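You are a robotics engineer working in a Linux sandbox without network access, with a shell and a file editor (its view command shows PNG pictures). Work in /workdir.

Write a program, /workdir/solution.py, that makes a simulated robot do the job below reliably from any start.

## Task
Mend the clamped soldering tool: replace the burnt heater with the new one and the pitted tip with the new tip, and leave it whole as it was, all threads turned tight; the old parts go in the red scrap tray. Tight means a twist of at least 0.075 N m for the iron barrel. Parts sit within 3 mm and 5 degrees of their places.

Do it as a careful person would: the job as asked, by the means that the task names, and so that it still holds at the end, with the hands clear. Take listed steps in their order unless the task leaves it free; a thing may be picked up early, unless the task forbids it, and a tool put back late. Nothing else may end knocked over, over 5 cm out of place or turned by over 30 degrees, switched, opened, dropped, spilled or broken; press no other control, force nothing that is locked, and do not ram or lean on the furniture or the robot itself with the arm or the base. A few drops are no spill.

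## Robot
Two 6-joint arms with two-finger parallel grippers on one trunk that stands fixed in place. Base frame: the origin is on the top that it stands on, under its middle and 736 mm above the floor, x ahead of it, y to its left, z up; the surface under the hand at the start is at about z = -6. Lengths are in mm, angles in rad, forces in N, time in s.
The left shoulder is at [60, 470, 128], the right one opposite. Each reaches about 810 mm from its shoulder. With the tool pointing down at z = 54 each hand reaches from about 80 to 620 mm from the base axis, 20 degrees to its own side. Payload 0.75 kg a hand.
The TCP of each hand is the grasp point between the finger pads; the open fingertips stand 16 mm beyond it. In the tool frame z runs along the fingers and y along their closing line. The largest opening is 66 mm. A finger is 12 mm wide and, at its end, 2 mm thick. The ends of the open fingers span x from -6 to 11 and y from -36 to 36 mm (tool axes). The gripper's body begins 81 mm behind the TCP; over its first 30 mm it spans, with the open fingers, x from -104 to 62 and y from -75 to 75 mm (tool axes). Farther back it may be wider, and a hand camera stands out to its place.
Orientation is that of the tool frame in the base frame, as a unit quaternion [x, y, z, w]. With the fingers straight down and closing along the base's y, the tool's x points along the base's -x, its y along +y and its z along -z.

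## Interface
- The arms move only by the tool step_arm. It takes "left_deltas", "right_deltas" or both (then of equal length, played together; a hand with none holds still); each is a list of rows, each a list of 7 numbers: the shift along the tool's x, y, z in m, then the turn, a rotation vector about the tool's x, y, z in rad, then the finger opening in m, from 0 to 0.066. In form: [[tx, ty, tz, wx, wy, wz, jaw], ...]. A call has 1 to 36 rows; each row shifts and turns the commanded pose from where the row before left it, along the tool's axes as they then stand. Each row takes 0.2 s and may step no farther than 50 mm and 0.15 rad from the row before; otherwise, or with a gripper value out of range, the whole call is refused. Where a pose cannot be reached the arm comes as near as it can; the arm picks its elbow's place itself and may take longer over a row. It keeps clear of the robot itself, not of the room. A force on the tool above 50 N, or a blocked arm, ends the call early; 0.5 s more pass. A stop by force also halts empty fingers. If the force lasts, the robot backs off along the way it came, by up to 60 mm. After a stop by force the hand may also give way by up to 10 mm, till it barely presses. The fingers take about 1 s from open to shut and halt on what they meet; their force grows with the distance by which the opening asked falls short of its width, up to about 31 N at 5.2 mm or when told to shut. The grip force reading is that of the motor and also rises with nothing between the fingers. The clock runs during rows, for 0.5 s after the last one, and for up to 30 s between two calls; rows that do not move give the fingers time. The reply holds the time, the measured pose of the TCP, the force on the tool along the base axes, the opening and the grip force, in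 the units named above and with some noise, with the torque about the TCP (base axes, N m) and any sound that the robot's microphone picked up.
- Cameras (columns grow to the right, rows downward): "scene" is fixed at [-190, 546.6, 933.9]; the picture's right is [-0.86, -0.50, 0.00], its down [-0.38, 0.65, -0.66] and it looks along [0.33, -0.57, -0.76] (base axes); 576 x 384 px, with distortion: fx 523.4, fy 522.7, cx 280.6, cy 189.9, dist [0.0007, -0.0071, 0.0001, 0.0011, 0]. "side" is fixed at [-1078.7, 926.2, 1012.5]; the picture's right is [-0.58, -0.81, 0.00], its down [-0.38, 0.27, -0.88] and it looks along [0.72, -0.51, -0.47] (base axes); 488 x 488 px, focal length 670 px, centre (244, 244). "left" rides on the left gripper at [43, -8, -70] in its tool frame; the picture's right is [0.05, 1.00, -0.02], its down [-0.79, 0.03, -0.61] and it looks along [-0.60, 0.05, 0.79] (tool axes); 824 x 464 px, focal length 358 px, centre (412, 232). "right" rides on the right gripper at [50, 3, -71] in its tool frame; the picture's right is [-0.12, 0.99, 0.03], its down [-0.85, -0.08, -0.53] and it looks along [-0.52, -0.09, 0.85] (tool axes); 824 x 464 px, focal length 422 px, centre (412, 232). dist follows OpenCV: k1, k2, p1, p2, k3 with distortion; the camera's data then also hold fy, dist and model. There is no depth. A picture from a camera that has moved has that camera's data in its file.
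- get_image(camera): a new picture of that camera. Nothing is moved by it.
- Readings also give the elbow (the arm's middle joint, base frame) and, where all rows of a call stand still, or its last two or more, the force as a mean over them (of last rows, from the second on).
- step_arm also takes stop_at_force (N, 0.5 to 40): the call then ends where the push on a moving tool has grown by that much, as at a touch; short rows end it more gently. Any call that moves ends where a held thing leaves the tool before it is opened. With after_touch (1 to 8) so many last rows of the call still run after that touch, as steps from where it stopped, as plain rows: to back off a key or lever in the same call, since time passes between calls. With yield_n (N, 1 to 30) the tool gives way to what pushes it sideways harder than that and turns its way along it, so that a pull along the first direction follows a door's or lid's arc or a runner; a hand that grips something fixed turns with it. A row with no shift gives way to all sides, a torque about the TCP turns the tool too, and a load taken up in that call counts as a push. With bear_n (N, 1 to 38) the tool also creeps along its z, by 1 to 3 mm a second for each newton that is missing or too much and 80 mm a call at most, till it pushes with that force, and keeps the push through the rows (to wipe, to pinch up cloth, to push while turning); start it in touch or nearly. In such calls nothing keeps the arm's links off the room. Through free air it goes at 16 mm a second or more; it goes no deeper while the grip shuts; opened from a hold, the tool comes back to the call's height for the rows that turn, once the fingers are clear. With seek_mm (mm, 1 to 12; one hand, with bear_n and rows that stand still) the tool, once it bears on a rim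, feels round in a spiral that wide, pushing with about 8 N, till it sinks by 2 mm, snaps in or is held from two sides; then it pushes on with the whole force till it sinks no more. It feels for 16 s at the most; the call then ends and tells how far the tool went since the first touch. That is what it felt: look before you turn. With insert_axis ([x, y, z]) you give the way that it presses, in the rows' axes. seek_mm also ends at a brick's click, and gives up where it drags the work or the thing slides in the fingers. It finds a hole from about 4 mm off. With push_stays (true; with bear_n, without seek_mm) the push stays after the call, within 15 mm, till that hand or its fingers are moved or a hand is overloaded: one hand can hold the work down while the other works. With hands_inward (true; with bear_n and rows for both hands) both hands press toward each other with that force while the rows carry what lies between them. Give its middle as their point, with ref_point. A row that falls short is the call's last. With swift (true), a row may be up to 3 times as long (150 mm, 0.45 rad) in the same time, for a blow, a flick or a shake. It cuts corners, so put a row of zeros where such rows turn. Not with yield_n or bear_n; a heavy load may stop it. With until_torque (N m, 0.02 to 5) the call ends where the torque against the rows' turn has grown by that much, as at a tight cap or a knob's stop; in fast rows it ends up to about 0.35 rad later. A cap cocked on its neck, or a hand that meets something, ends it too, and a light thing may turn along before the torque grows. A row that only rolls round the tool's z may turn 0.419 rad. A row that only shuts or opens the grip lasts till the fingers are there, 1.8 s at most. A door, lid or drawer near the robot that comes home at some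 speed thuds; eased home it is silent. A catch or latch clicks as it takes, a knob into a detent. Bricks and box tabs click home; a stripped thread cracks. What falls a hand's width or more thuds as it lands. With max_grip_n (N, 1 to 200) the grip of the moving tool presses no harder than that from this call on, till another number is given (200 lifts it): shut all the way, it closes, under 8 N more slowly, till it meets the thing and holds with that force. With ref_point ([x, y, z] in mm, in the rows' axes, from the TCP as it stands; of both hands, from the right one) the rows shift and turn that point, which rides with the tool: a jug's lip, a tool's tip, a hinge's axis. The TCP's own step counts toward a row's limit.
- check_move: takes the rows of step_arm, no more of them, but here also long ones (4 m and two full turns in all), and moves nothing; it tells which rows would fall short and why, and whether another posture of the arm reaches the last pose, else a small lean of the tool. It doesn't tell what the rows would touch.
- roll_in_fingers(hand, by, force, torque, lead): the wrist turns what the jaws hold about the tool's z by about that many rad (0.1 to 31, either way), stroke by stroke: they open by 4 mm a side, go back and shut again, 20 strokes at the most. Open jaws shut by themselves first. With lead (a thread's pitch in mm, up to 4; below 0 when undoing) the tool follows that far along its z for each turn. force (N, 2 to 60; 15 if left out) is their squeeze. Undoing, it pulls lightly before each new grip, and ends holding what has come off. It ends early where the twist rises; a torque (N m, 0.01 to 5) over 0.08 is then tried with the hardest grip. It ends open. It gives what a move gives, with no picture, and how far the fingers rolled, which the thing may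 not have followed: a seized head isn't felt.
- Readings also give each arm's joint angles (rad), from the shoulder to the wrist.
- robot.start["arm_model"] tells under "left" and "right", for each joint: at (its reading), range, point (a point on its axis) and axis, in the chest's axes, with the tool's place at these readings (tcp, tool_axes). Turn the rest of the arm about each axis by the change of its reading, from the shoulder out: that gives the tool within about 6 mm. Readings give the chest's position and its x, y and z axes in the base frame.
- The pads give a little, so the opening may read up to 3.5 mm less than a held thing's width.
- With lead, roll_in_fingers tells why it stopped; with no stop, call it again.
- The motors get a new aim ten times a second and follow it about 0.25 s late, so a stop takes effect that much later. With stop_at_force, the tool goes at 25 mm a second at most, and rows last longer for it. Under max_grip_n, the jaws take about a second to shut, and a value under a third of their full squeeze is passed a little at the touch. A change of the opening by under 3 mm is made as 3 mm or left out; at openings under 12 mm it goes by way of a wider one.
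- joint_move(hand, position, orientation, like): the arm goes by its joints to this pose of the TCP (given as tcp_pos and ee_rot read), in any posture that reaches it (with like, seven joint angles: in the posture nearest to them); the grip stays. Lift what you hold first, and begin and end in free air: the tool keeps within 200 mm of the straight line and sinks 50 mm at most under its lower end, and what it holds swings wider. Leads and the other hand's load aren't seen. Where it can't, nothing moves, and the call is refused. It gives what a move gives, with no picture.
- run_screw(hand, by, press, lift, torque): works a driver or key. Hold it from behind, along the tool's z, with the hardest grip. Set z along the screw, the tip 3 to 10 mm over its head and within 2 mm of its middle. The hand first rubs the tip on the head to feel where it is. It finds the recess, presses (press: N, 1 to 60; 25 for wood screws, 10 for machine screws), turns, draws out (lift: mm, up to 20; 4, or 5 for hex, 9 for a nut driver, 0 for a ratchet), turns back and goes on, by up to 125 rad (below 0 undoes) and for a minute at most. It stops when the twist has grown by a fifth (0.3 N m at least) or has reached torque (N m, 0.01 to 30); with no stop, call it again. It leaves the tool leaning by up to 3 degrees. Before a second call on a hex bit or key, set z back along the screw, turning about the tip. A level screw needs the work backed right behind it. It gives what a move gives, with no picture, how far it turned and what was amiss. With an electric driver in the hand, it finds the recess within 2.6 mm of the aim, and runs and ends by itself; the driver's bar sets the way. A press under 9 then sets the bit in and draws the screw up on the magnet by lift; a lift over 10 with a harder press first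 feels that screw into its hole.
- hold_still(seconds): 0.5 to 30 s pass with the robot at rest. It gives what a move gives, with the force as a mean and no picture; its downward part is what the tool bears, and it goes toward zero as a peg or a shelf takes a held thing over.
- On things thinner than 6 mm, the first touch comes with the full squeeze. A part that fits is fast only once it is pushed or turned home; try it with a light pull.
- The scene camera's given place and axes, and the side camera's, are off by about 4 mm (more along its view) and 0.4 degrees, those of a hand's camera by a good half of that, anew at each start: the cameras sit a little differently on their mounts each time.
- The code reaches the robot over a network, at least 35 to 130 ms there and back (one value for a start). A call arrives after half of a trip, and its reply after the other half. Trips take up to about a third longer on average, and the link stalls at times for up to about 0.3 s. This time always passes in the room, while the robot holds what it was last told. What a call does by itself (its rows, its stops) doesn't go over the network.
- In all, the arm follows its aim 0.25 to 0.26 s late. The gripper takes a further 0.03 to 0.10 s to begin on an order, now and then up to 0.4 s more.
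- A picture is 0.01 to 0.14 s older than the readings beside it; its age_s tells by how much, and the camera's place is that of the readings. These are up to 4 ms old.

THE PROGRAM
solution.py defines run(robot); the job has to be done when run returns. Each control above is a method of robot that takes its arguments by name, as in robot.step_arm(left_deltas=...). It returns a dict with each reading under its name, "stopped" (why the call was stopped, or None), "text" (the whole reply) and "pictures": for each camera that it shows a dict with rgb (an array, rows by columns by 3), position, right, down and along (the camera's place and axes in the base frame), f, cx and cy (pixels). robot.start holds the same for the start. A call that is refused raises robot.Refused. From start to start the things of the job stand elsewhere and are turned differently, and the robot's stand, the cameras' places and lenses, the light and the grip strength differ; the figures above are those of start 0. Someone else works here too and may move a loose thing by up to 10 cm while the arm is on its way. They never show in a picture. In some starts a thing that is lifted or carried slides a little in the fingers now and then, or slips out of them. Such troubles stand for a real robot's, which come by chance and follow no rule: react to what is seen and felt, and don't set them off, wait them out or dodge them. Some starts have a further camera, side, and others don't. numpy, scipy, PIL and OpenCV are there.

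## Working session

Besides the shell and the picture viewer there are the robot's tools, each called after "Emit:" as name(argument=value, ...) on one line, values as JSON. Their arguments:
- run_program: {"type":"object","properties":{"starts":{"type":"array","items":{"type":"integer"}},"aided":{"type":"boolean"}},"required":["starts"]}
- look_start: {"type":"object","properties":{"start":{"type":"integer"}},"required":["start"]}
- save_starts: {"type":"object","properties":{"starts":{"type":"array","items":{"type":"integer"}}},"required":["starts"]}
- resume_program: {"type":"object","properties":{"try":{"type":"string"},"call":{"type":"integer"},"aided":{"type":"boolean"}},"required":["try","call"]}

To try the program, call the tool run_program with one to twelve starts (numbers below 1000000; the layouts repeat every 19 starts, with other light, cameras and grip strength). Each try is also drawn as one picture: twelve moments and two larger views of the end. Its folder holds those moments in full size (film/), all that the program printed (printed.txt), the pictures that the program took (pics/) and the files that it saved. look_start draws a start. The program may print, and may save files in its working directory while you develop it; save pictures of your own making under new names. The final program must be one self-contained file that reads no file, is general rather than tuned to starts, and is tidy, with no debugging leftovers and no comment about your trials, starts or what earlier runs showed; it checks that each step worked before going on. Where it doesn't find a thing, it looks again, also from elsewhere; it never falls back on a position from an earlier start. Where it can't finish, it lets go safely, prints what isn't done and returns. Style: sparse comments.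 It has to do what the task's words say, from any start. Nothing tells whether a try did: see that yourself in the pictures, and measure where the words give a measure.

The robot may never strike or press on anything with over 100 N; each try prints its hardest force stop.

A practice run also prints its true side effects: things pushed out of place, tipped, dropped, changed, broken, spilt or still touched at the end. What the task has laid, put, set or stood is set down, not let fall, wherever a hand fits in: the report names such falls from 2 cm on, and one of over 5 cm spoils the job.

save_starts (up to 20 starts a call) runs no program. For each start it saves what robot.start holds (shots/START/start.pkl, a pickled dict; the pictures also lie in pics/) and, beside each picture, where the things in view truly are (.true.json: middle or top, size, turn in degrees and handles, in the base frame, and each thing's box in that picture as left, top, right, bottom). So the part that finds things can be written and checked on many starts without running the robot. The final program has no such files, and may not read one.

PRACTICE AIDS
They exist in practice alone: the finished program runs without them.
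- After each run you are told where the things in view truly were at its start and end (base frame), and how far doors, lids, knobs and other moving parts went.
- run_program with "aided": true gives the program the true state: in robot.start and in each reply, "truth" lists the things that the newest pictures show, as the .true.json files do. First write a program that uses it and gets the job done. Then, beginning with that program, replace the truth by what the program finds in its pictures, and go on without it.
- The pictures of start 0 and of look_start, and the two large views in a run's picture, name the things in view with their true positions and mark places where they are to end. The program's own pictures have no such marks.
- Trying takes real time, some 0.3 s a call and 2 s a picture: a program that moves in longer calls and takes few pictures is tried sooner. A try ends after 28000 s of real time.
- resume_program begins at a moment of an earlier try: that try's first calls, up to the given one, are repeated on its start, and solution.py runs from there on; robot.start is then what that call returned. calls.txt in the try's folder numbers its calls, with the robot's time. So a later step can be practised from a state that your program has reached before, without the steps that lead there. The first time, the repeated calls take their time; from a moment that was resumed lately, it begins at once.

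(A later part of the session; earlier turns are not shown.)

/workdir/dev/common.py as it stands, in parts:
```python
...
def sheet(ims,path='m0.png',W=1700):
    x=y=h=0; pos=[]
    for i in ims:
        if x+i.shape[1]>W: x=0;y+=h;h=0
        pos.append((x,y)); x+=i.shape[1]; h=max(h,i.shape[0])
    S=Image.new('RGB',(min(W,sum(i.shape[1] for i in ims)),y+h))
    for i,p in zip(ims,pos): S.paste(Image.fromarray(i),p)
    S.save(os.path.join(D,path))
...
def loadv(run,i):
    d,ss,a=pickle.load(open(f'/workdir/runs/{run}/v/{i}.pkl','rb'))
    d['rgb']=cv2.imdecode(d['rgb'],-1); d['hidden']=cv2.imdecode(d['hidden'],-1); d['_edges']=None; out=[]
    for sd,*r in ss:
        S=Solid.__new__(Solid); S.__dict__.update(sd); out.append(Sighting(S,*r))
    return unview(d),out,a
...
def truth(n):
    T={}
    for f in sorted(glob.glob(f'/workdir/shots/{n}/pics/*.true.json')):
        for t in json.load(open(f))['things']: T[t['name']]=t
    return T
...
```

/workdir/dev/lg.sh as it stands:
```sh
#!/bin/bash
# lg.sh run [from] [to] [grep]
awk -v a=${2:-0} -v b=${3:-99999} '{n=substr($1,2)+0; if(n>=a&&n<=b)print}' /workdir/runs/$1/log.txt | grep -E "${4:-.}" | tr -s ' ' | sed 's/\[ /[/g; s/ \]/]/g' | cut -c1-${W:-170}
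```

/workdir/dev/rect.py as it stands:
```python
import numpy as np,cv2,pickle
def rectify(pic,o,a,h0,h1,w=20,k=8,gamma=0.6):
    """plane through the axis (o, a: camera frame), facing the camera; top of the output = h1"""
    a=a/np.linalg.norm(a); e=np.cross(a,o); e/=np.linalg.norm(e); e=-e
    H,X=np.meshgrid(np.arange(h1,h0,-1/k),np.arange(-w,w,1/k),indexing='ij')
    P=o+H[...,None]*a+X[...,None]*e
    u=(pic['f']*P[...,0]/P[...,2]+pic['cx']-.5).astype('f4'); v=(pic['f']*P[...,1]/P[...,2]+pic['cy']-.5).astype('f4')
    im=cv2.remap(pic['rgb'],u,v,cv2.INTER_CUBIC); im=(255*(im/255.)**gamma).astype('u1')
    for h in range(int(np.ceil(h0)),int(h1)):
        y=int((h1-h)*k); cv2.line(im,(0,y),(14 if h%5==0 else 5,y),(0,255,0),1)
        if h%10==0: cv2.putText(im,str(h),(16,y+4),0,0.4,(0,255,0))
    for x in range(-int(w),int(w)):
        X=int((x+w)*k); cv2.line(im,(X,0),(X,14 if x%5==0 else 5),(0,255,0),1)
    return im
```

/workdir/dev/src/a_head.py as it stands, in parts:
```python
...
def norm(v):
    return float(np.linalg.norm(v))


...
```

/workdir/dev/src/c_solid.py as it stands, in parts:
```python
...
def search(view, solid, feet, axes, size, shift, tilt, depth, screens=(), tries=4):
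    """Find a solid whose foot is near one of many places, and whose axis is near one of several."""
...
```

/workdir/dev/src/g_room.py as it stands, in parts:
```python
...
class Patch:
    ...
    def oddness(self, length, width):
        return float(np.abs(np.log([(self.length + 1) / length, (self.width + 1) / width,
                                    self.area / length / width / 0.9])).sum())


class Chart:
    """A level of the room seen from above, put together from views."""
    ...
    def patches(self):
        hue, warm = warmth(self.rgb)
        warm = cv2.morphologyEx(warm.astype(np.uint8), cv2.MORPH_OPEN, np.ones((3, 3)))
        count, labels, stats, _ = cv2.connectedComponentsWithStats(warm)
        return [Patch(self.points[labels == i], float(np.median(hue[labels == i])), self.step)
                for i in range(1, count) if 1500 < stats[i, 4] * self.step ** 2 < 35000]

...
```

Emit:
run_program(starts=[22,26,29,31,34,37], aided=true)

```text
start 22: the program ran to its end; ended at 73 s after 54 calls; force stops 0; side effects: none; picture: runs/013_start22/film.png
truly, at the start (base frame, mm): new tip middle [56.0, 148.0, 38.0], turned 4.0 degrees; new heater middle [80.0, 191.0, 41.0], turned -116.0 degrees; iron barrel middle [155.0, 111.0, 176.0], turned -85.0 degrees; red scrap tray top [124.0, -112.0, -1.0], turned -85.0 degrees; soldering iron leaflet middle [375.0, 273.0, 134.0], turned -98.0 degrees; loose mains plug middle [427.0, -268.0, 3.0], turned -62.0 degrees
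truly, at the end (base frame, mm): new tip middle [56.0, 148.0, 38.0], turned 4.0 degrees; new heater middle [80.0, 191.0, 41.0], turned -116.0 degrees; iron barrel middle [155.0, 111.0, 176.0], turned -85.0 degrees; pitted tip middle [155.0, 111.0, 205.0], turned -85.0 degrees; red scrap tray top [124.0, -112.0, -1.0], turned -85.0 degrees; spares block middle [60.0, 169.0, 11.0], turned -116.0 degrees; red scrap tray middle [124.0, -112.0, 5.0], turned -85.0 degrees; soldering iron leaflet middle [375.0, 273.0, 134.0], turned -98.0 degrees; unplugged cord middle [269.0, -83.0, 0.0]

start 26: the program ran to its end; ended at 77 s after 54 calls; force stops 0; side effects: none; picture: runs/013_start26/film.png
truly, at the start (base frame, mm): new heater middle [207.0, 94.0, 39.0], turned -71.0 degrees; iron barrel middle [122.0, -16.0, 164.0], turned -89.0 degrees; red scrap tray top [76.0, -237.0, 1.0], turned -89.0 degrees; unplugged cord middle [194.0, -221.0, 2.0]; loose mains plug middle [324.0, -411.0, 5.0], turned -56.0 degrees; red scrap tray middle [76.0, -237.0, 8.0], turned -89.0 degrees; soldering iron leaflet middle [384.0, 79.0, 138.0], turned -89.0 degrees
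truly, at the end (base frame, mm): new tip middle [225.0, 71.0, 37.0], turned -168.0 degrees; new heater middle [207.0, 94.0, 39.0], turned -71.0 degrees; iron barrel middle [122.0, -16.0, 164.0], turned -89.0 degrees; pitted tip middle [122.0, -16.0, 191.0], turned -89.0 degrees; red scrap tray top [76.0, -237.0, 1.0], turned -89.0 degrees; red scrap tray middle [76.0, -237.0, 8.0], turned -89.0 degrees; unplugged cord middle [194.0, -221.0, 2.0]; spares block middle [209.0, 67.0, 12.0], turned -71.0 degrees; soldering iron leaflet middle [384.0, 79.0, 138.0], turned -89.0 degrees; loose mains plug middle [324.0, -411.0, 5.0], turned -56.0 degrees

start 29: the program ran to its end; ended at 76 s after 54 calls; force stops 0; side effects: none; picture: runs/013_start29/film.png
truly, at the start (base frame, mm): new tip middle [259.0, 216.0, 32.0], turned -128.0 degrees; new heater middle [289.0, 246.0, 35.0], turned -124.0 degrees; iron barrel middle [158.0, 10.0, 163.0], turned -94.0 degrees; red scrap tray top [91.0, -205.0, -5.0], turned -94.0 degrees; loose mains plug middle [334.0, -432.0, -1.0], turned -97.0 degrees; spares block middle [267.0, 228.0, 7.0], turned -124.0 degrees; soldering iron leaflet middle [482.0, -19.0, 121.0], turned -95.0 degrees; unplugged cord middle [262.0, -190.0, -4.0]
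truly, at the end (base frame, mm): new tip middle [259.0, 216.0, 32.0], turned -128.0 degrees; new heater middle [289.0, 246.0, 35.0], turned -124.0 degrees; iron barrel middle [158.0, 10.0, 163.0], turned -94.0 degrees; pitted tip middle [158.0, 10.0, 191.0], turned -94.0 degrees; red scrap tray top [91.0, -205.0, -5.0], turned -94.0 degrees; red scrap tray middle [91.0, -205.0, 2.0], turned -94.0 degrees; spares block middle [267.0, 228.0, 7.0], turned -124.0 degrees; unplugged cord middle [262.0, -190.0, -4.0]; loose mains plug middle [334.0, -432.0, -1.0], turned -97.0 degrees

start 31: the program ran to its end; ended at 74 s after 54 calls; force stops 0; side effects: none; picture: runs/013_start31/film.png
truly, at the start (base frame, mm): new tip middle [259.0, -150.0, 36.0], turned -91.0 degrees; new heater middle [270.0, -207.0, 39.0], turned 87.0 degrees; iron barrel middle [120.0, -63.0, 165.0], turned 89.0 degrees; red scrap tray top [175.0, 156.0, -1.0], turned 89.0 degrees; spares block middle [278.0, -180.0, 11.0], turned 87.0 degrees; red scrap tray middle [175.0, 156.0, 6.0], turned 89.0 degrees; unplugged cord middle [57.0, 146.0, 1.0]
truly, at the end (base frame, mm): new tip middle [259.0, -150.0, 36.0], turned -91.0 degrees; new heater middle [270.0, -207.0, 39.0], turned 87.0 degrees; iron barrel middle [120.0, -63.0, 165.0], turned 89.0 degrees; pitted tip middle [120.0, -63.0, 193.0], turned 89.0 degrees; red scrap tray top [175.0, 156.0, -1.0], turned 89.0 degrees; unplugged cord middle [57.0, 146.0, 1.0]; red scrap tray middle [175.0, 156.0, 6.0], turned 89.0 degrees; loose mains plug middle [-71.0, 339.0, 4.0], turned 131.0 degrees; spares block middle [278.0, -180.0, 11.0], turned 87.0 degrees; soldering iron leaflet middle [-198.0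, -134.0, 121.0], turned 80.0 degrees

start 34: the program ran to its end; ended at 72 s after 54 calls; force stops 0; side effects: none; picture: runs/013_start34/film.png
truly, at the start (base frame, mm): new tip middle [136.0, 103.0, 39.0], turned -79.0 degrees; new heater middle [114.0, 157.0, 41.0], turned -80.0 degrees; iron barrel middle [134.0, -7.0, 165.0], turned -85.0 degrees; red scrap tray top [103.0, -231.0, 3.0], turned -85.0 degrees; unplugged cord middle [233.0, -207.0, 4.0]; soldering iron leaflet middle [332.0, 199.0, 142.0], turned -87.0 degrees; red scrap tray middle [103.0, -231.0, 10.0], turned -85.0 degrees; loose mains plug middle [382.0, -396.0, 7.0], turned -61.0 degrees
truly, at the end (base frame, mm): new tip middle [136.0, 103.0, 39.0], turned -79.0 degrees; new heater middle [114.0, 157.0, 41.0], turned -80.0 degrees; iron barrel middle [134.0, -7.0, 165.0], turned -85.0 degrees; pitted tip middle [134.0, -7.0, 192.0], turned -85.0 degrees; red scrap tray top [103.0, -231.0, 3.0], turned -85.0 degrees; red scrap tray middle [103.0, -231.0, 10.0], turned -85.0 degrees; spares block middle [111.0, 130.0, 14.0], turned -80.0 degrees; soldering iron leaflet middle [332.0, 199.0, 142.0], turned -87.0 degrees; unplugged cord middle [233.0, -207.0, 4.0]

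start 37: the program ran to its end; ended at 75 s after 54 calls; force stops 0; side effects: none; picture: runs/013_start37/film.png
truly, at the start (base frame, mm): new tip middle [62.0, 212.0, 35.0], turned -161.0 degrees; new heater middle [50.0, 265.0, 37.0], turned -77.0 degrees; iron barrel middle [93.0, 27.0, 167.0], turned -96.0 degrees; red scrap tray top [19.0, -186.0, -3.0], turned -96.0 degrees; loose mains plug middle [260.0, -424.0, 1.0], turned -100.0 degrees; soldering iron leaflet middle [375.0, 32.0, 128.0], turned -106.0 degrees; spares block middle [48.0, 237.0, 9.0], turned -77.0 degrees
truly, at the end (base frame, mm): new tip middle [62.0, 212.0, 35.0], turned -161.0 degrees; new heater middle [50.0, 265.0, 37.0], turned -77.0 degrees; iron barrel middle [93.0, 27.0, 167.0], turned -96.0 degrees; pitted tip middle [93.0, 27.0, 195.0], turned -96.0 degrees; red scrap tray top [19.0, -186.0, -3.0], turned -96.0 degrees; spares block middle [48.0, 237.0, 9.0], turned -77.0 degrees; red scrap tray middle [19.0, -186.0, 5.0], turned -96.0 degrees; unplugged cord middle [183.0, -184.0, -2.0]; loose mains plug middle [260.0, -424.0, 1.0], turned -100.0 degrees; soldering iron leaflet middle [375.0, 32.0, 128.0], turned -106.0 degrees
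```

```bash
cd /workdir/dev; for r in ../runs/013*; do W=75 ./lg.sh $(basename $r) 0 999 's iron |est |>>|CRASH|mount' | cut -d' ' -f3- | tr '\n' '|'; echo; done; cat >> common.py <<'E'
def views(run,*keys):
    import re
    return [loadv(run,re.search(r'\[v(\d+)\]',l).group(1)) for l in open(f'/workdir/runs/{run}/log.txt') if '[v' in l and all(k in l for k in keys)]
def runs(*pats): return sorted(os.path.basename(r) for p in pats for r in glob.glob(f'/workdir/runs/{p}*'))
E
cat > t13.py <<'E'
from common import *
ims=[]
for r in runs('012','013'):
    T=pickle.load(open(f'../runs/{r}/truth.pkl','rb'))
    for n,y in (('left',470),('right',-470)):
        V=views(r,'sweep '+n); base=np.array([60,y,float(V[0][2][2])])
        c=Chart([v[0] for v in V],base,600,3); rad=np.linalg.norm(c.points-base,axis=2)
        room=c.room((rad>200)&(rad<400)); im=(255*(c.rgb/255)**.7).astype('u1'); im[(room>0)&(room<4)]=(255,0,255); im[(room>40)&(room<44)]=(0,255,0)
        print(r,n,[(p.middle[:2].astype(int).tolist(),int(p.hue),int(p.length),int(p.width),round(p.oddness(145,115),1),round(p.oddness(130,80),1)) for p in c.patches()])
        im=im[::-1,::-1][20:300]; ims.append(im[:,120:] if y>0 else im[:,:-120])
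sheet(ims)
E
python3 t13.py || rm m0.png
```

```text
mount 0.853 [0.17 -0.67 -2.15] |mount 0.876 [0.56 -1.62 -1.21] |iron 0.755 [132.73 99.72 140.49] 1617 0.9 [v1]|iron 0.779 [159.26 117.94 139.49] 1601 0.323 [v2]|est [154.06 112.84 136.7] 0.955 |
mount 0.81 [-2.61 -1.51 4.05] |mount 0.915 [0.58 0.61 0.18] |iron 0.714 [123.89 -49.34 116.38] 1694 0.648 [v1]|iron 0.819 [132.04 -7.92 98.43] 1435 0.668 [v2]|est [123.36 -15.8 126.67] 0.883 |
mount 0.809 [-2.16 -0.69 2.23] |mount 0.853 [3.16 -0.24 1.53] |iron 0.808 [157.99 0.78 110.69] 1139 0.522 [v1]|iron 0.812 [171.96 32.65 119.4] 885 0.441 [v2]|est [158.46 12.09 126.39] 0.907 |
mount 0.89 [0.28 1.41 -0.45] |mount 0.851 [0.81 -0.83 0.19] |iron 0.788 [130.43 -76.76 108.93] 1253 0.543 [v1]|iron 0.731 [87.94 -44.51 121.48] 1224 0.767 [v2]|est [124.25 -66.27 128.62] 0.902 |
mount 0.822 [-4.43 2.73 5.03] |mount 0.771 [2.65 0.07 -5.11] |iron 0.753 [140.04 -21.73 105.05] 1407 0.736 [v1]|iron 0.735 [141.83 32.74 112.03] 823 0.755 [v2]|est [136.91 -5.72 128.58] 0.874 |
mount 0.785 [-0.6 -0.68 -0.12] |mount 0.833 [1.75 -2.79 0.4] |iron 0.76 [67.61 -0.03 128.32] 1490 0.746 [v1]|iron 0.688 [86.84 56.84 125.87] 779 0.344 [v2]|est [86.43 28.3 129.36] 0.913 |
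012_start21 left [([-33, 256], 29, 120, 72, 1.4, 0.5), ([45, -40], 36, 68, 34, 3.8, 2.9), ([351, 351], 38, 84, 27, 4.0, 3.1), ([416, 764], 39, 111, 46, 2.4, 1.5), ([417, 428], 37, 94, 30, 3.6, 2.6)]
012_start21 right [([4, -167], 1, 149, 116, 0.3, 1.2), ([454, -741], 30, 129, 93, 0.7, 0.3)]
013_start22 left [([57, 165], 27, 131, 69, 1.4, 0.5), ([124, -85], 7, 123, 90, 0.8, 0.3), ([411, 914], 37, 274, 138, 1.2, 2.2), ([551, 398], 37, 163, 40, 2.2, 1.5)]
013_start22 right [([124, -103], 6, 147, 121, 0.2, 1.2)]
013_start26 left [([133, -104], 49, 51, 33, 4.5, 3.6), ([213, 62], 23, 124, 67, 1.5, 0.6), ([410, 722], 13, 121, 53, 1.9, 1.0), ([581, 138], 35, 147, 36, 2.5, 1.8)]
013_start26 right [([81, -234], 1, 150, 117, 0.2, 1.2), ([137, 67], 47, 63, 32, 4.1, 3.2), ([215, 77], 24, 126, 78, 1.2, 0.2), ([321, -728], 30, 150, 34, 2.3, 1.6), ([400, -761], 26, 291, 68, 1.5, 1.1), ([447, -726], 20, 78, 33, 3.6, 2.7)]
013_start29 left [([184, -70], 48, 68, 32, 4.0, 3.0), ([274, 230], 25, 113, 70, 1.6, 0.6), ([427, 775], 36, 107, 33, 3.4, 2.4)]
013_start29 right [([90, -198], 1, 146, 126, 0.3, 1.2), ([175, 103], 50, 54, 33, 4.4, 3.4), ([344, -802], 27, 273, 100, 1.1, 1.1)]
013_start31 left [([184, 147], -1, 159, 123, 0.3, 1.3), ([316, 738], 37, 153, 117, 0.1, 1.0)]
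013_start31 right [([204, 106], 3, 84, 48, 2.7, 1.7), ([283, -184], 32, 118, 68, 1.6, 0.7)]
013_start34 left [([119, 128], 29, 117, 67, 1.5, 0.6), ([157, -94], 44, 69, 31, 4.0, 3.1), ([396, 788], 37, 225, 126, 0.7, 1.7)]
013_start34 right [([104, -226], 10, 154, 129, 0.4, 1.4), ([126, 89], 28, 81, 78, 2.2, 1.2), ([339, -715], 35, 145, 37, 2.1, 1.4), ([417, -766], 39, 285, 102, 1.1, 1.8)]
013_start37 left [([40, 235], 35, 121, 69, 1.4, 0.5), ([90, -52], 51, 60, 30, 4.3, 3.4), ([510, 757], 41, 245, 120, 0.8, 1.7), ([607, 44], 38, 136, 34, 2.7, 1.8)]
013_start37 right [([11, -177], 5, 151, 117, 0.2, 1.2), ([391, -783], 28, 155, 68, 1.1, 0.4)]
```

View /workdir/dev/m0.png

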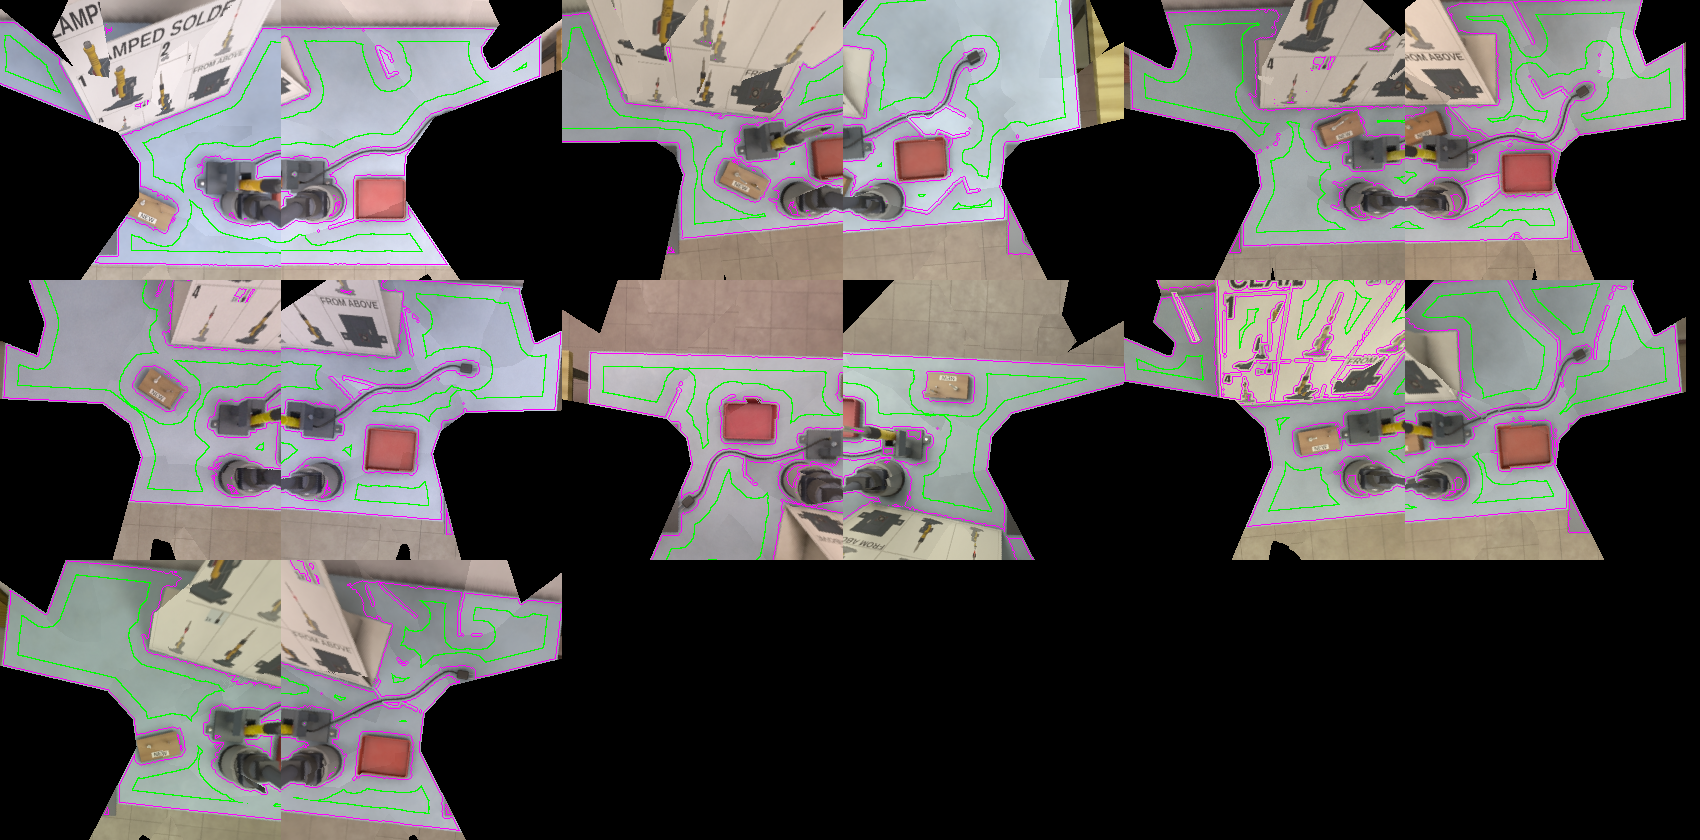

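```bash
cd /workdir/dev; ls; wc -l src/*; cat src/a_head.py src/b_view.py src/c_solid.py
```

```text
an1.py
build.sh
cam.py
common.py
devlib.py
devtail.py
ed.py
lg.sh
lib0.py
list.py
logm.py
m0.png
m1.png
m2.png
mont.py
rect.py
side.py
src
sv.py
t1.py
t10.py
t11.py
t12.py
t13.py
t2.py
t3.py
t4.py
t5.py
t6.py
t7.py
t8.py
t9.py
x1.py
x2.py
x3.py
x4.py
   56 src/a_head.py
  132 src/b_view.py
  190 src/c_solid.py
   15 src/d_parts.py
  121 src/e_world.py
  234 src/f_arm.py
   80 src/g_room.py
  251 src/m_job.py
 1079 total
"""Mend a clamped soldering iron: new heater, new tip, barrel tight, old parts in the scrap tray."""
import itertools

import cv2
import numpy as np
from scipy.spatial.transform import Rotation

UP = np.array([0.0, 0.0, 1.0])


class Trouble(Exception):
    """A step that could not be done."""


def unit(v):
    v = np.asarray(v, float)
    return v / np.maximum(np.linalg.norm(v, axis=-1, keepdims=True), 1e-12)


def norm(v):
    return float(np.linalg.norm(v))


def level(v):
    return np.array([v[0], v[1], 0.0])


def heading(angle):
    return np.array([np.cos(angle), np.sin(angle), 0.0])


def bearing(v):
    return float(np.arctan2(v[1], v[0]))


def turn(vector):
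    return cv2.Rodrigues(np.asarray(vector, float))[0]


def turn_vector(matrix):
    return Rotation.from_matrix(matrix).as_rotvec()


def swing(a, b):
    """The least rotation that takes direction a to direction b."""
    c = np.cross(a, b)
    return turn(unit(c) * np.arctan2(norm(c), a @ b))


def lean(azimuth, tilt, roll=0.0):
    """Tool axes for fingers that point down, leaning by tilt toward azimuth."""
    z = np.sin(tilt) * heading(azimuth) - np.cos(tilt) * UP
    x = -np.cos(tilt) * heading(azimuth) - np.sin(tilt) * UP
    return np.column_stack([x, np.cross(z, x), z]) @ turn(roll * UP)


class View:
    """A picture with its camera; hidden marks the pixels that the own fingers cover."""

    def __init__(self, picture, place=None, axes=None):
        self.rgb = np.ascontiguousarray(picture["rgb"])
        self.smooth = cv2.GaussianBlur(self.rgb.astype(np.float32), (0, 0), 0.6)
        self.focal = np.array([picture["f"], picture.get("fy", picture["f"])], float)
        self.centre = np.array([picture["cx"], picture["cy"]], float) - 0.5
        self.dist = np.array(picture["dist"], float) if "dist" in picture else None
        self.place = np.array(picture["position"], float) if place is None else place
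        self.axes = unit([picture[k] for k in ("right", "down", "along")]) if axes is None else axes
        self.hidden = np.zeros(self.rgb.shape[:2], np.uint8)
        self._edges = None

    def project(self, points):
        local = (points - self.place) @ self.axes.T
        xy = local[..., :2] / np.maximum(local[..., 2:], 1.0)
        if self.dist is not None:
            k1, k2, p1, p2, k3 = self.dist
            x, y = xy[..., 0], xy[..., 1]
            r2 = np.minimum(x * x + y * y, 1.5)
            gain = 1 + r2 * (k1 + r2 * (k2 + r2 * k3))
            xy = np.stack([x * gain + 2 * p1 * x * y + p2 * (r2 + 2 * x * x),
                           y * gain + 2 * p2 * x * y + p1 * (r2 + 2 * y * y)], -1)
        return xy * self.focal + self.centre

    def ray(self, uv):
        xy = (np.asarray(uv, float) - self.centre) / self.focal
        if self.dist is not None:
            xy = cv2.undistortPoints(xy.reshape(-1, 1, 2), np.eye(3), self.dist).reshape(xy.shape)
        return unit(xy @ self.axes[:2] + self.axes[2])

    def on_level(self, uv, height):
        ray = self.ray(uv)
        return self.place + ray * (height - self.place[2]) / np.minimum(ray[..., 2:], -1e-3)

    def lookup(self, image, uv, outside=0):
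        u, v = np.moveaxis(np.round(np.clip(uv, -9, 9999)).astype(int), -1, 0)
        rows, columns = image.shape[:2]
        values = image[np.clip(v, 0, rows - 1), np.clip(u, 0, columns - 1)]
        inside = (u >= 2) & (v >= 2) & (u < columns - 2) & (v < rows - 2)
        return np.where(inside[..., None] if image.ndim == 3 else inside, values, outside)

    def shows(self, uv):
        return self.lookup(self.hidden, uv, 1) == 0

    def trace(self, points, tangents):
        """Pixels of outline points, and the outline's normals there."""
        uv = self.project(points)
        along = unit(self.project(points + 0.05 * tangents) - uv)
        return uv, along[:, ::-1] * (1, -1)

    def nearest_edges(self, uv, normals, reach):
        """Offset along each normal to the likeliest edge, and that edge's clearness (0 to 1)."""
        steps = np.arange(-np.ceil(4 * reach) - 4, np.ceil(4 * reach) + 5) / 2
        along = normals[:, ::-1] * (1, -1)
        grid = (uv[None, :, None] + normals[None, :, None] * steps[:, None]
                + along[None, :, None] * np.array([-1.5, 0, 1.5])[:, None, None, None])
        grid = grid.reshape(-1, len(steps), 2).astype(np.float32)
        strips = cv2.remap(self.smooth, grid, None, cv2.INTER_CUBIC, borderMode=cv2.BORDER_REPLICATE)
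        strips = strips.reshape(3, len(uv), len(steps), 3)
        mean = strips.mean(0)
        across = np.linalg.norm(mean[:, 2:] - mean[:, :-2], axis=2)
        askew = np.linalg.norm(strips[2] - strips[0], axis=2)[:, 2:-2] / 3
        before, at, after = across[:, :-2], across[:, 1:-1], across[:, 2:]
        shift = steps[2:-2] + 0.25 * np.clip((after - before) / np.maximum(2 * at - before - after, 1e-6), -1, 1)
        strength = np.maximum(at - 2 * askew, 0) ** 2 * ((at >= before) & (at > after))
        clear = strength / (strength + (2.0 + 0.03 * mean[:, 2:-2].mean(2)) ** 2)
        best = np.argmax(clear * strength ** 0.1 * np.exp(-0.5 * (shift / reach) ** 2), 1)
        rows = np.arange(len(uv))
        return shift[rows, best], clear[rows, best]

    def edge_maps(self):
        """Half-size maps of how clear an edge is, for eight directions of its normal."""
        if self._edges is None:
            image = cv2.GaussianBlur(self.smooth, (0, 0), 0.7)
            gx, gy = cv2.Sobel(image, -1, 1, 0, scale=0.125), cv2.Sobel(image, -1, 0, 1, scale=0.125)
            xx, xy, yy = (gx * gx).sum(2), (gx * gy).sum(2), (gy * gy).sum(2)
            floor = (1.5 + 0.025 * image.mean(2)) ** 2
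            self._edges = []
            for angle in np.arange(8) * np.pi / 8:
                c, s = float(np.cos(angle)), float(np.sin(angle))
                across = np.maximum(c * c * xx + 2 * c * s * xy + s * s * yy, 0)
                strength = np.maximum(np.sqrt(across) - 1.5 * np.sqrt(np.maximum(xx + yy - across, 0)), 0) ** 2
                clear = strength / (strength + floor)
                clear[self.hidden > 0] = 0.2
                self._edges.append(cv2.blur(clear, (3, 3))[::2, ::2])
        return self._edges

    def slide(self, uv, normals, span):
        """How well an outline meets edges at each shift up to span pixels, in steps of two."""
        half = int(span / 2) + 1
        maps = self.edge_maps()
        rows, columns = maps[0].shape
        bins = np.round(np.arctan2(normals[:, 1], normals[:, 0]) * 8 / np.pi).astype(int) % 8
        total = np.zeros((2 * half + 1, 2 * half + 1), np.float32)
        for (u, v), k in zip(np.round(np.clip(uv, -9999, 9999) / 2).astype(int) - half, bins):
            u0, u1 = max(u, 0), min(u + 2 * half + 1, columns)
            v0, v1 = max(v, 0), min(v + 2 * half + 1, rows)
            if u0 < u1 and v0 < v1:
                total[v0 - v:v1 - v, u0 - u:u1 - u] += maps[k][v0:v1, u0:u1] - 0.2
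        return total / max(len(uv), 1) + 0.2, 2 * np.arange(-half, half + 1)


def fit_edges(views, outline, x, spread, reaches=(3.0, 2.0, 1.4, 1.0, 0.8)):
    """Fit the parameters x (expected: zero, within spread) of an outline to the edges in the views.

    outline(view, x) gives pixels, normals and visibility. Returns x, its covariance and the
    share of the visible outline that lies on edges.
    """
    x, spread = np.array(x, float), np.asarray(spread, float)
    for reach in reaches:
        info, pull = np.diag(spread ** -2), -x / spread ** 2
        hits = count = 0
        for view in views:
            uv, normals, seen = outline(view, x)
            seen = seen & view.shows(uv)
            if not seen.any():
                continue
            uv, normals = uv[seen], normals[seen]
            slopes = np.column_stack([((outline(view, x + step, False)[0][seen] - uv) * normals).sum(1) / step.max()
                                      for step in np.diag(spread * 1e-3)])
            offsets, clear = view.nearest_edges(uv, normals, reach)
            weights = clear / (1 + (offsets / (0.7 * reach)) ** 2) ** 2 / max(reach, 0.8) ** 2
            info += slopes.T @ (slopes * weights[:, None])
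            pull += slopes.T @ (weights * offsets)
            hits += (clear * np.exp(-0.5 * offsets ** 2)).sum()
            count += len(uv)
        x = x + np.linalg.solve(info, pull)
    return x, np.linalg.inv(info), hits / (count + 5)


class Solid:
    """A round part. Its profile lists (radius, height, sharp rim?) from below, in mm at size 1."""

    def __init__(self, profile, low=-np.inf, high=np.inf, pitch=1.0):
        self.profile = profile
        self.radii, self.heights = np.array(profile, float).T[:2]
        sides, rims = [], []
        for (r0, h0, _), (r1, h1, _) in zip(profile, profile[1:]):
            count = int((h1 - h0) / pitch)
            for t in (np.arange(1, count) / max(count, 1)):
                sides += [(r0 + t * (r1 - r0), h0 + t * (h1 - h0), (r1 - r0) / (h1 - h0), s) for s in (-1, 1)]
        for r, h, sharp in profile:
            count = 2 * max(int(np.pi * r / pitch * 1.3), 1)
            rims += [(r, h, 2 * np.pi * i / count) for i in range(count) if sharp]
        self.sides = np.array([s for s in sides if low <= s[1] <= high]).reshape(-1, 4)
        self.rims = np.array([s for s in rims if low <= s[1] <= high]).reshape(-1, 3)
        self.middle = float(self.sides[:, 1].mean())

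    def between(self, low, high):
        return Solid(self.profile, low, high)

    def contour(self, eye, foot, axis, size, swell=0.0):
        """Points and tangents of the outline as seen from eye, and which of them exist."""
        height = (eye - foot) @ axis
        out = eye - foot - height * axis
        front = unit(out)
        side = np.cross(axis, front)
        r, h, slope, sign = self.sides.T
        cosine = (r * size + slope * (height - h * size)) / max(norm(out), 1e-6)
        angles = np.r_[sign * np.arccos(np.clip(cosine, -1, 1)), self.rims[:, 2]][:, None]
        spokes = np.cos(angles) * front + np.sin(angles) * side
        r, h = np.r_[r, self.rims[:, 0]][:, None], np.r_[h, self.rims[:, 1]][:, None]
        points = foot + size * ((r + swell) * spokes + h * axis)
        tangents = np.cos(angles) * side - np.sin(angles) * front
        tangents[:len(slope)] = unit(axis + slope[:, None] * spokes[:len(slope)])
        valid = np.abs((unit(points - eye) * tangents).sum(1)) < 0.96
        valid[:len(slope)] = np.abs(cosine) < 0.95
        return points, tangents, valid

    def covers(self, eye, points, foot, axis, size, margin):
        """Which points the solid hides from eye."""
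        steps = np.geomspace(0.5, 70, 28)[:, None, None]
        local = (points + unit(eye - points) * steps - foot) / size
        h = local @ axis
        r = np.sqrt(np.maximum((local ** 2).sum(-1) - h ** 2, 0))
        return (r < np.interp(h, self.heights, self.radii, -9, -9) + margin).any(0)


class Sighting:
    """Where a solid was seen: its foot and axis, and how well it matched (0 to 1)."""

    def __init__(self, solid, foot, axis, size, match=0.0):
        self.solid, self.foot, self.axis, self.size, self.match = solid, foot, axis, size, match
        self.cov = None

    def at(self, height):
        return self.foot + self.axis * height * self.size

    def moved(self, x, basis):
        """Shifted by x[:3] and tipped about its middle by x[3:5]."""
        axis = unit(self.axis + x[3:5] @ basis)
        middle = self.at(self.solid.middle) + x[:3]
        return Sighting(self.solid, middle - axis * self.solid.middle * self.size, axis, self.size)

    def outline(self, view, screens=None, swell=0.0):
        pose = (self.foot, self.axis, self.size)
        points, tangents, seen = self.solid.contour(view.place, *pose, swell)
        if screens is not None:
            seen &= ~self.solid.covers(view.place, points, *pose, swell - 0.15)
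            for other in screens:
                seen &= ~other.solid.covers(view.place, points, other.foot, other.axis, other.size, 0.3)
        return (*view.trace(points, tangents), seen)


def locate(view, guess, shift, tilt, screens=(), depth=None, tries=5):
    """Find a solid in a view, about shift mm (depth mm along the view) and tilt rad from a guess."""
    middle = guess.at(guess.solid.middle)
    distance = norm(middle - view.place)
    sight = unit(middle - view.place)
    across = unit(np.cross(sight, guess.axis))
    basis = np.array([across, np.cross(guess.axis, across)])
    frame = np.array([across, np.cross(across, sight), sight])
    spread = np.array([shift, shift, depth or shift, tilt, tilt, 0.05 + 0.0003 * distance])

    def posed(x):
        return guess.moved(np.r_[x[:3] @ frame, x[3:5]], basis)

    def outline(view, x, full=True):
        return posed(x).outline(view, screens if full else None, x[5])

    per_mm = view.focal[0] / distance
    half_length = max(np.ptp(guess.solid.sides[:, 1]) * per_mm / 2, 10.0)
    to_pixels = (view.project(middle + frame[:2]) - view.project(middle)).T
    if abs(np.linalg.det(to_pixels)) < 1e-3 or not view.shows(outline(view, np.zeros(6))[0]).any():
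        return Sighting(guess.solid, guess.foot, guess.axis, guess.size)

    def ladder(limit, step):
        return step * np.arange(-round(limit / step), round(limit / step) + 1)

    candidates = []
    for lean_by in ladder(2.2 * tilt, 3 / half_length):
        for deeper in ladder(2.2 * spread[2], 5 * distance / half_length):
            x = np.array([0, 0, deeper, lean_by, 0.0, 0.0])
            uv, normals, seen = outline(view, x)
            scores, steps = view.slide(uv[seen], normals[seen], 2.6 * shift * per_mm)
            moves = np.stack(np.meshgrid(steps, steps), -1) @ np.linalg.inv(to_pixels).T * (1 + deeper / distance)
            scores = scores - 0.006 * ((moves ** 2).sum(-1) / shift ** 2 + ((x / spread) ** 2).sum())
            peaks = np.argwhere(scores >= cv2.dilate(scores, np.ones((5, 5))))
            for i, j in sorted(peaks, key=lambda p: -scores[p[0], p[1]])[:3]:
                candidates.append((scores[i, j], np.r_[moves[i, j], x[2:]]))
    best = None
    for _, x in sorted(candidates, key=lambda c: -c[0])[:tries]:
        x, cov, match = fit_edges([view], outline, x, spread)
        merit = match - 0.008 * ((x / spread) ** 2).sum()
        if best is None or merit > best[0]:
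            best = merit, x, match, cov[:5, :5]
    found = posed(best[1])
    found.match, found.cov = best[2:]
    return found


def search(view, solid, feet, axes, size, shift, tilt, depth, screens=(), tries=4):
    """Find a solid whose foot is near one of many places, and whose axis is near one of several."""
    maps = np.array(view.edge_maps())
    r, h, _, sign = solid.sides[::2 * (len(solid.sides) // 90) + 1].T
    scores = np.zeros((len(axes), len(feet)))
    for score, axis in zip(scores, axes):
        side = unit(np.cross(axis, view.place - feet))[:, None]
        uv = view.project(feet[:, None] + size * (h[:, None] * axis + (r * sign)[:, None] * side))
        along = view.project(feet + axis * h[-1]) - view.project(feet + axis * h[0])
        bins = np.round(np.arctan2(along[:, 1], along[:, 0]) * 8 / np.pi + 4).astype(int) % 8
        for k in set(bins):
            score[bins == k] = view.lookup(maps[k], uv[bins == k] / 2, 0.1).mean(1)
    best = Sighting(solid, np.zeros(3), UP, size)
    for _ in range(tries if len(feet) else 0):
        i, j = np.unravel_index(scores.argmax(), scores.shape)
        seen = locate(view, Sighting(solid, feet[j], axes[i], size), shift, tilt, screens, depth, 2)
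        uv, _, facing = seen.outline(view, screens)
        seen.match *= min(1.0, 1.25 * view.shows(uv[facing]).sum() / (facing.sum() + 1))
        best = max(best, seen, key=lambda sighting: sighting.match)
        scores[:, np.linalg.norm(feet - feet[j], axis=1) < 3 * shift] = 0
    return best


def finger_outline(opening):
    """Points and tangents, in the tool frame, along the edges of both fingers."""
    points, tangents = [], []
    for a, b, count in (((8.3, -0.14, 15.3), (-1.5, -0.14, 15.4), 10),
                        ((-1.5, -0.14, 15.3), (-21.6, 5.47, -40), 30),
                        ((8.3, 2.0, 15.3), (15.4, 17.37, -20), 24)):
        for side in (-1, 1):
            start, end = (np.array([a, b]) + (0, opening / 2, 0)) * (1, side, 1)
            points.append(start + np.linspace(0.12, 0.88, count)[:, None] * (end - start))
            tangents.append(np.tile(unit(end - start), (count, 1)))
    return np.vstack(points), np.vstack(tangents)


def fit_mount(pictures, openings, place, axes):
    """Correct a hand camera's place and axes (tool frame) by where it sees its own fingers."""
    views = {View(picture, place, axes): finger_outline(opening) for picture, opening in zip(pictures, openings)}

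    def outline(view, x, full=True):
        points, tangents = views[view]
        spin = turn(x[3:])
        return (*view.trace((points - x[:3] - place) @ spin + place, tangents @ spin), np.ones(len(points), bool))

    fits = []
    for view in views:
        for deeper in (-5, -2.5, 0, 2.5, 5):
            x = np.r_[axes[2] * deeper, 0, 0, 0]
            scores, steps = view.slide(*outline(view, x)[:2], 40)
            i, j = np.unravel_index(scores.argmax(), scores.shape)
            x[:3] -= (axes[0] * steps[j] + axes[1] * steps[i]) * 85 / view.focal[0]
            fits.append(fit_edges(views, outline, x, [2.5] * 3 + [0.004] * 3, (8, 5, 3, 2, 1.4, 1, 1)))
    x, _, match = max(fits, key=lambda fit: fit[2])
    return place + x[:3], axes @ turn(x[3:]).T, match


def finger_mask(view, position, axes, opening, sides=(-1, 1)):
    """Mark the pixels that the fingers of a hand at this pose cover."""
    blade = [(9, -0.2, 16), (9, 2.6, 16), (-2.2, -0.2, 16), (-2.2, 2.6, 16), (-29, 7.3, -60), (-29, 36, -60),
             (24.5, 7.3, -60), (24.5, 36, -60)]
    loop = [(x, y, z) for x, z in ((17, -30), (23.5, -40), (27, -47), (27, -55), (22, -62)) for y in (6.5, 38)]
    for side in sides:
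        for corners in (blade, loop):
            points = position + ((np.array(corners) + (0, opening / 2, 0)) * (1, side, 1)) @ axes.T
            hull = cv2.convexHull(np.clip(view.project(points), -9999, 9999).astype(np.int32))
            cv2.fillConvexPoly(view.hidden, hull, 1)
```

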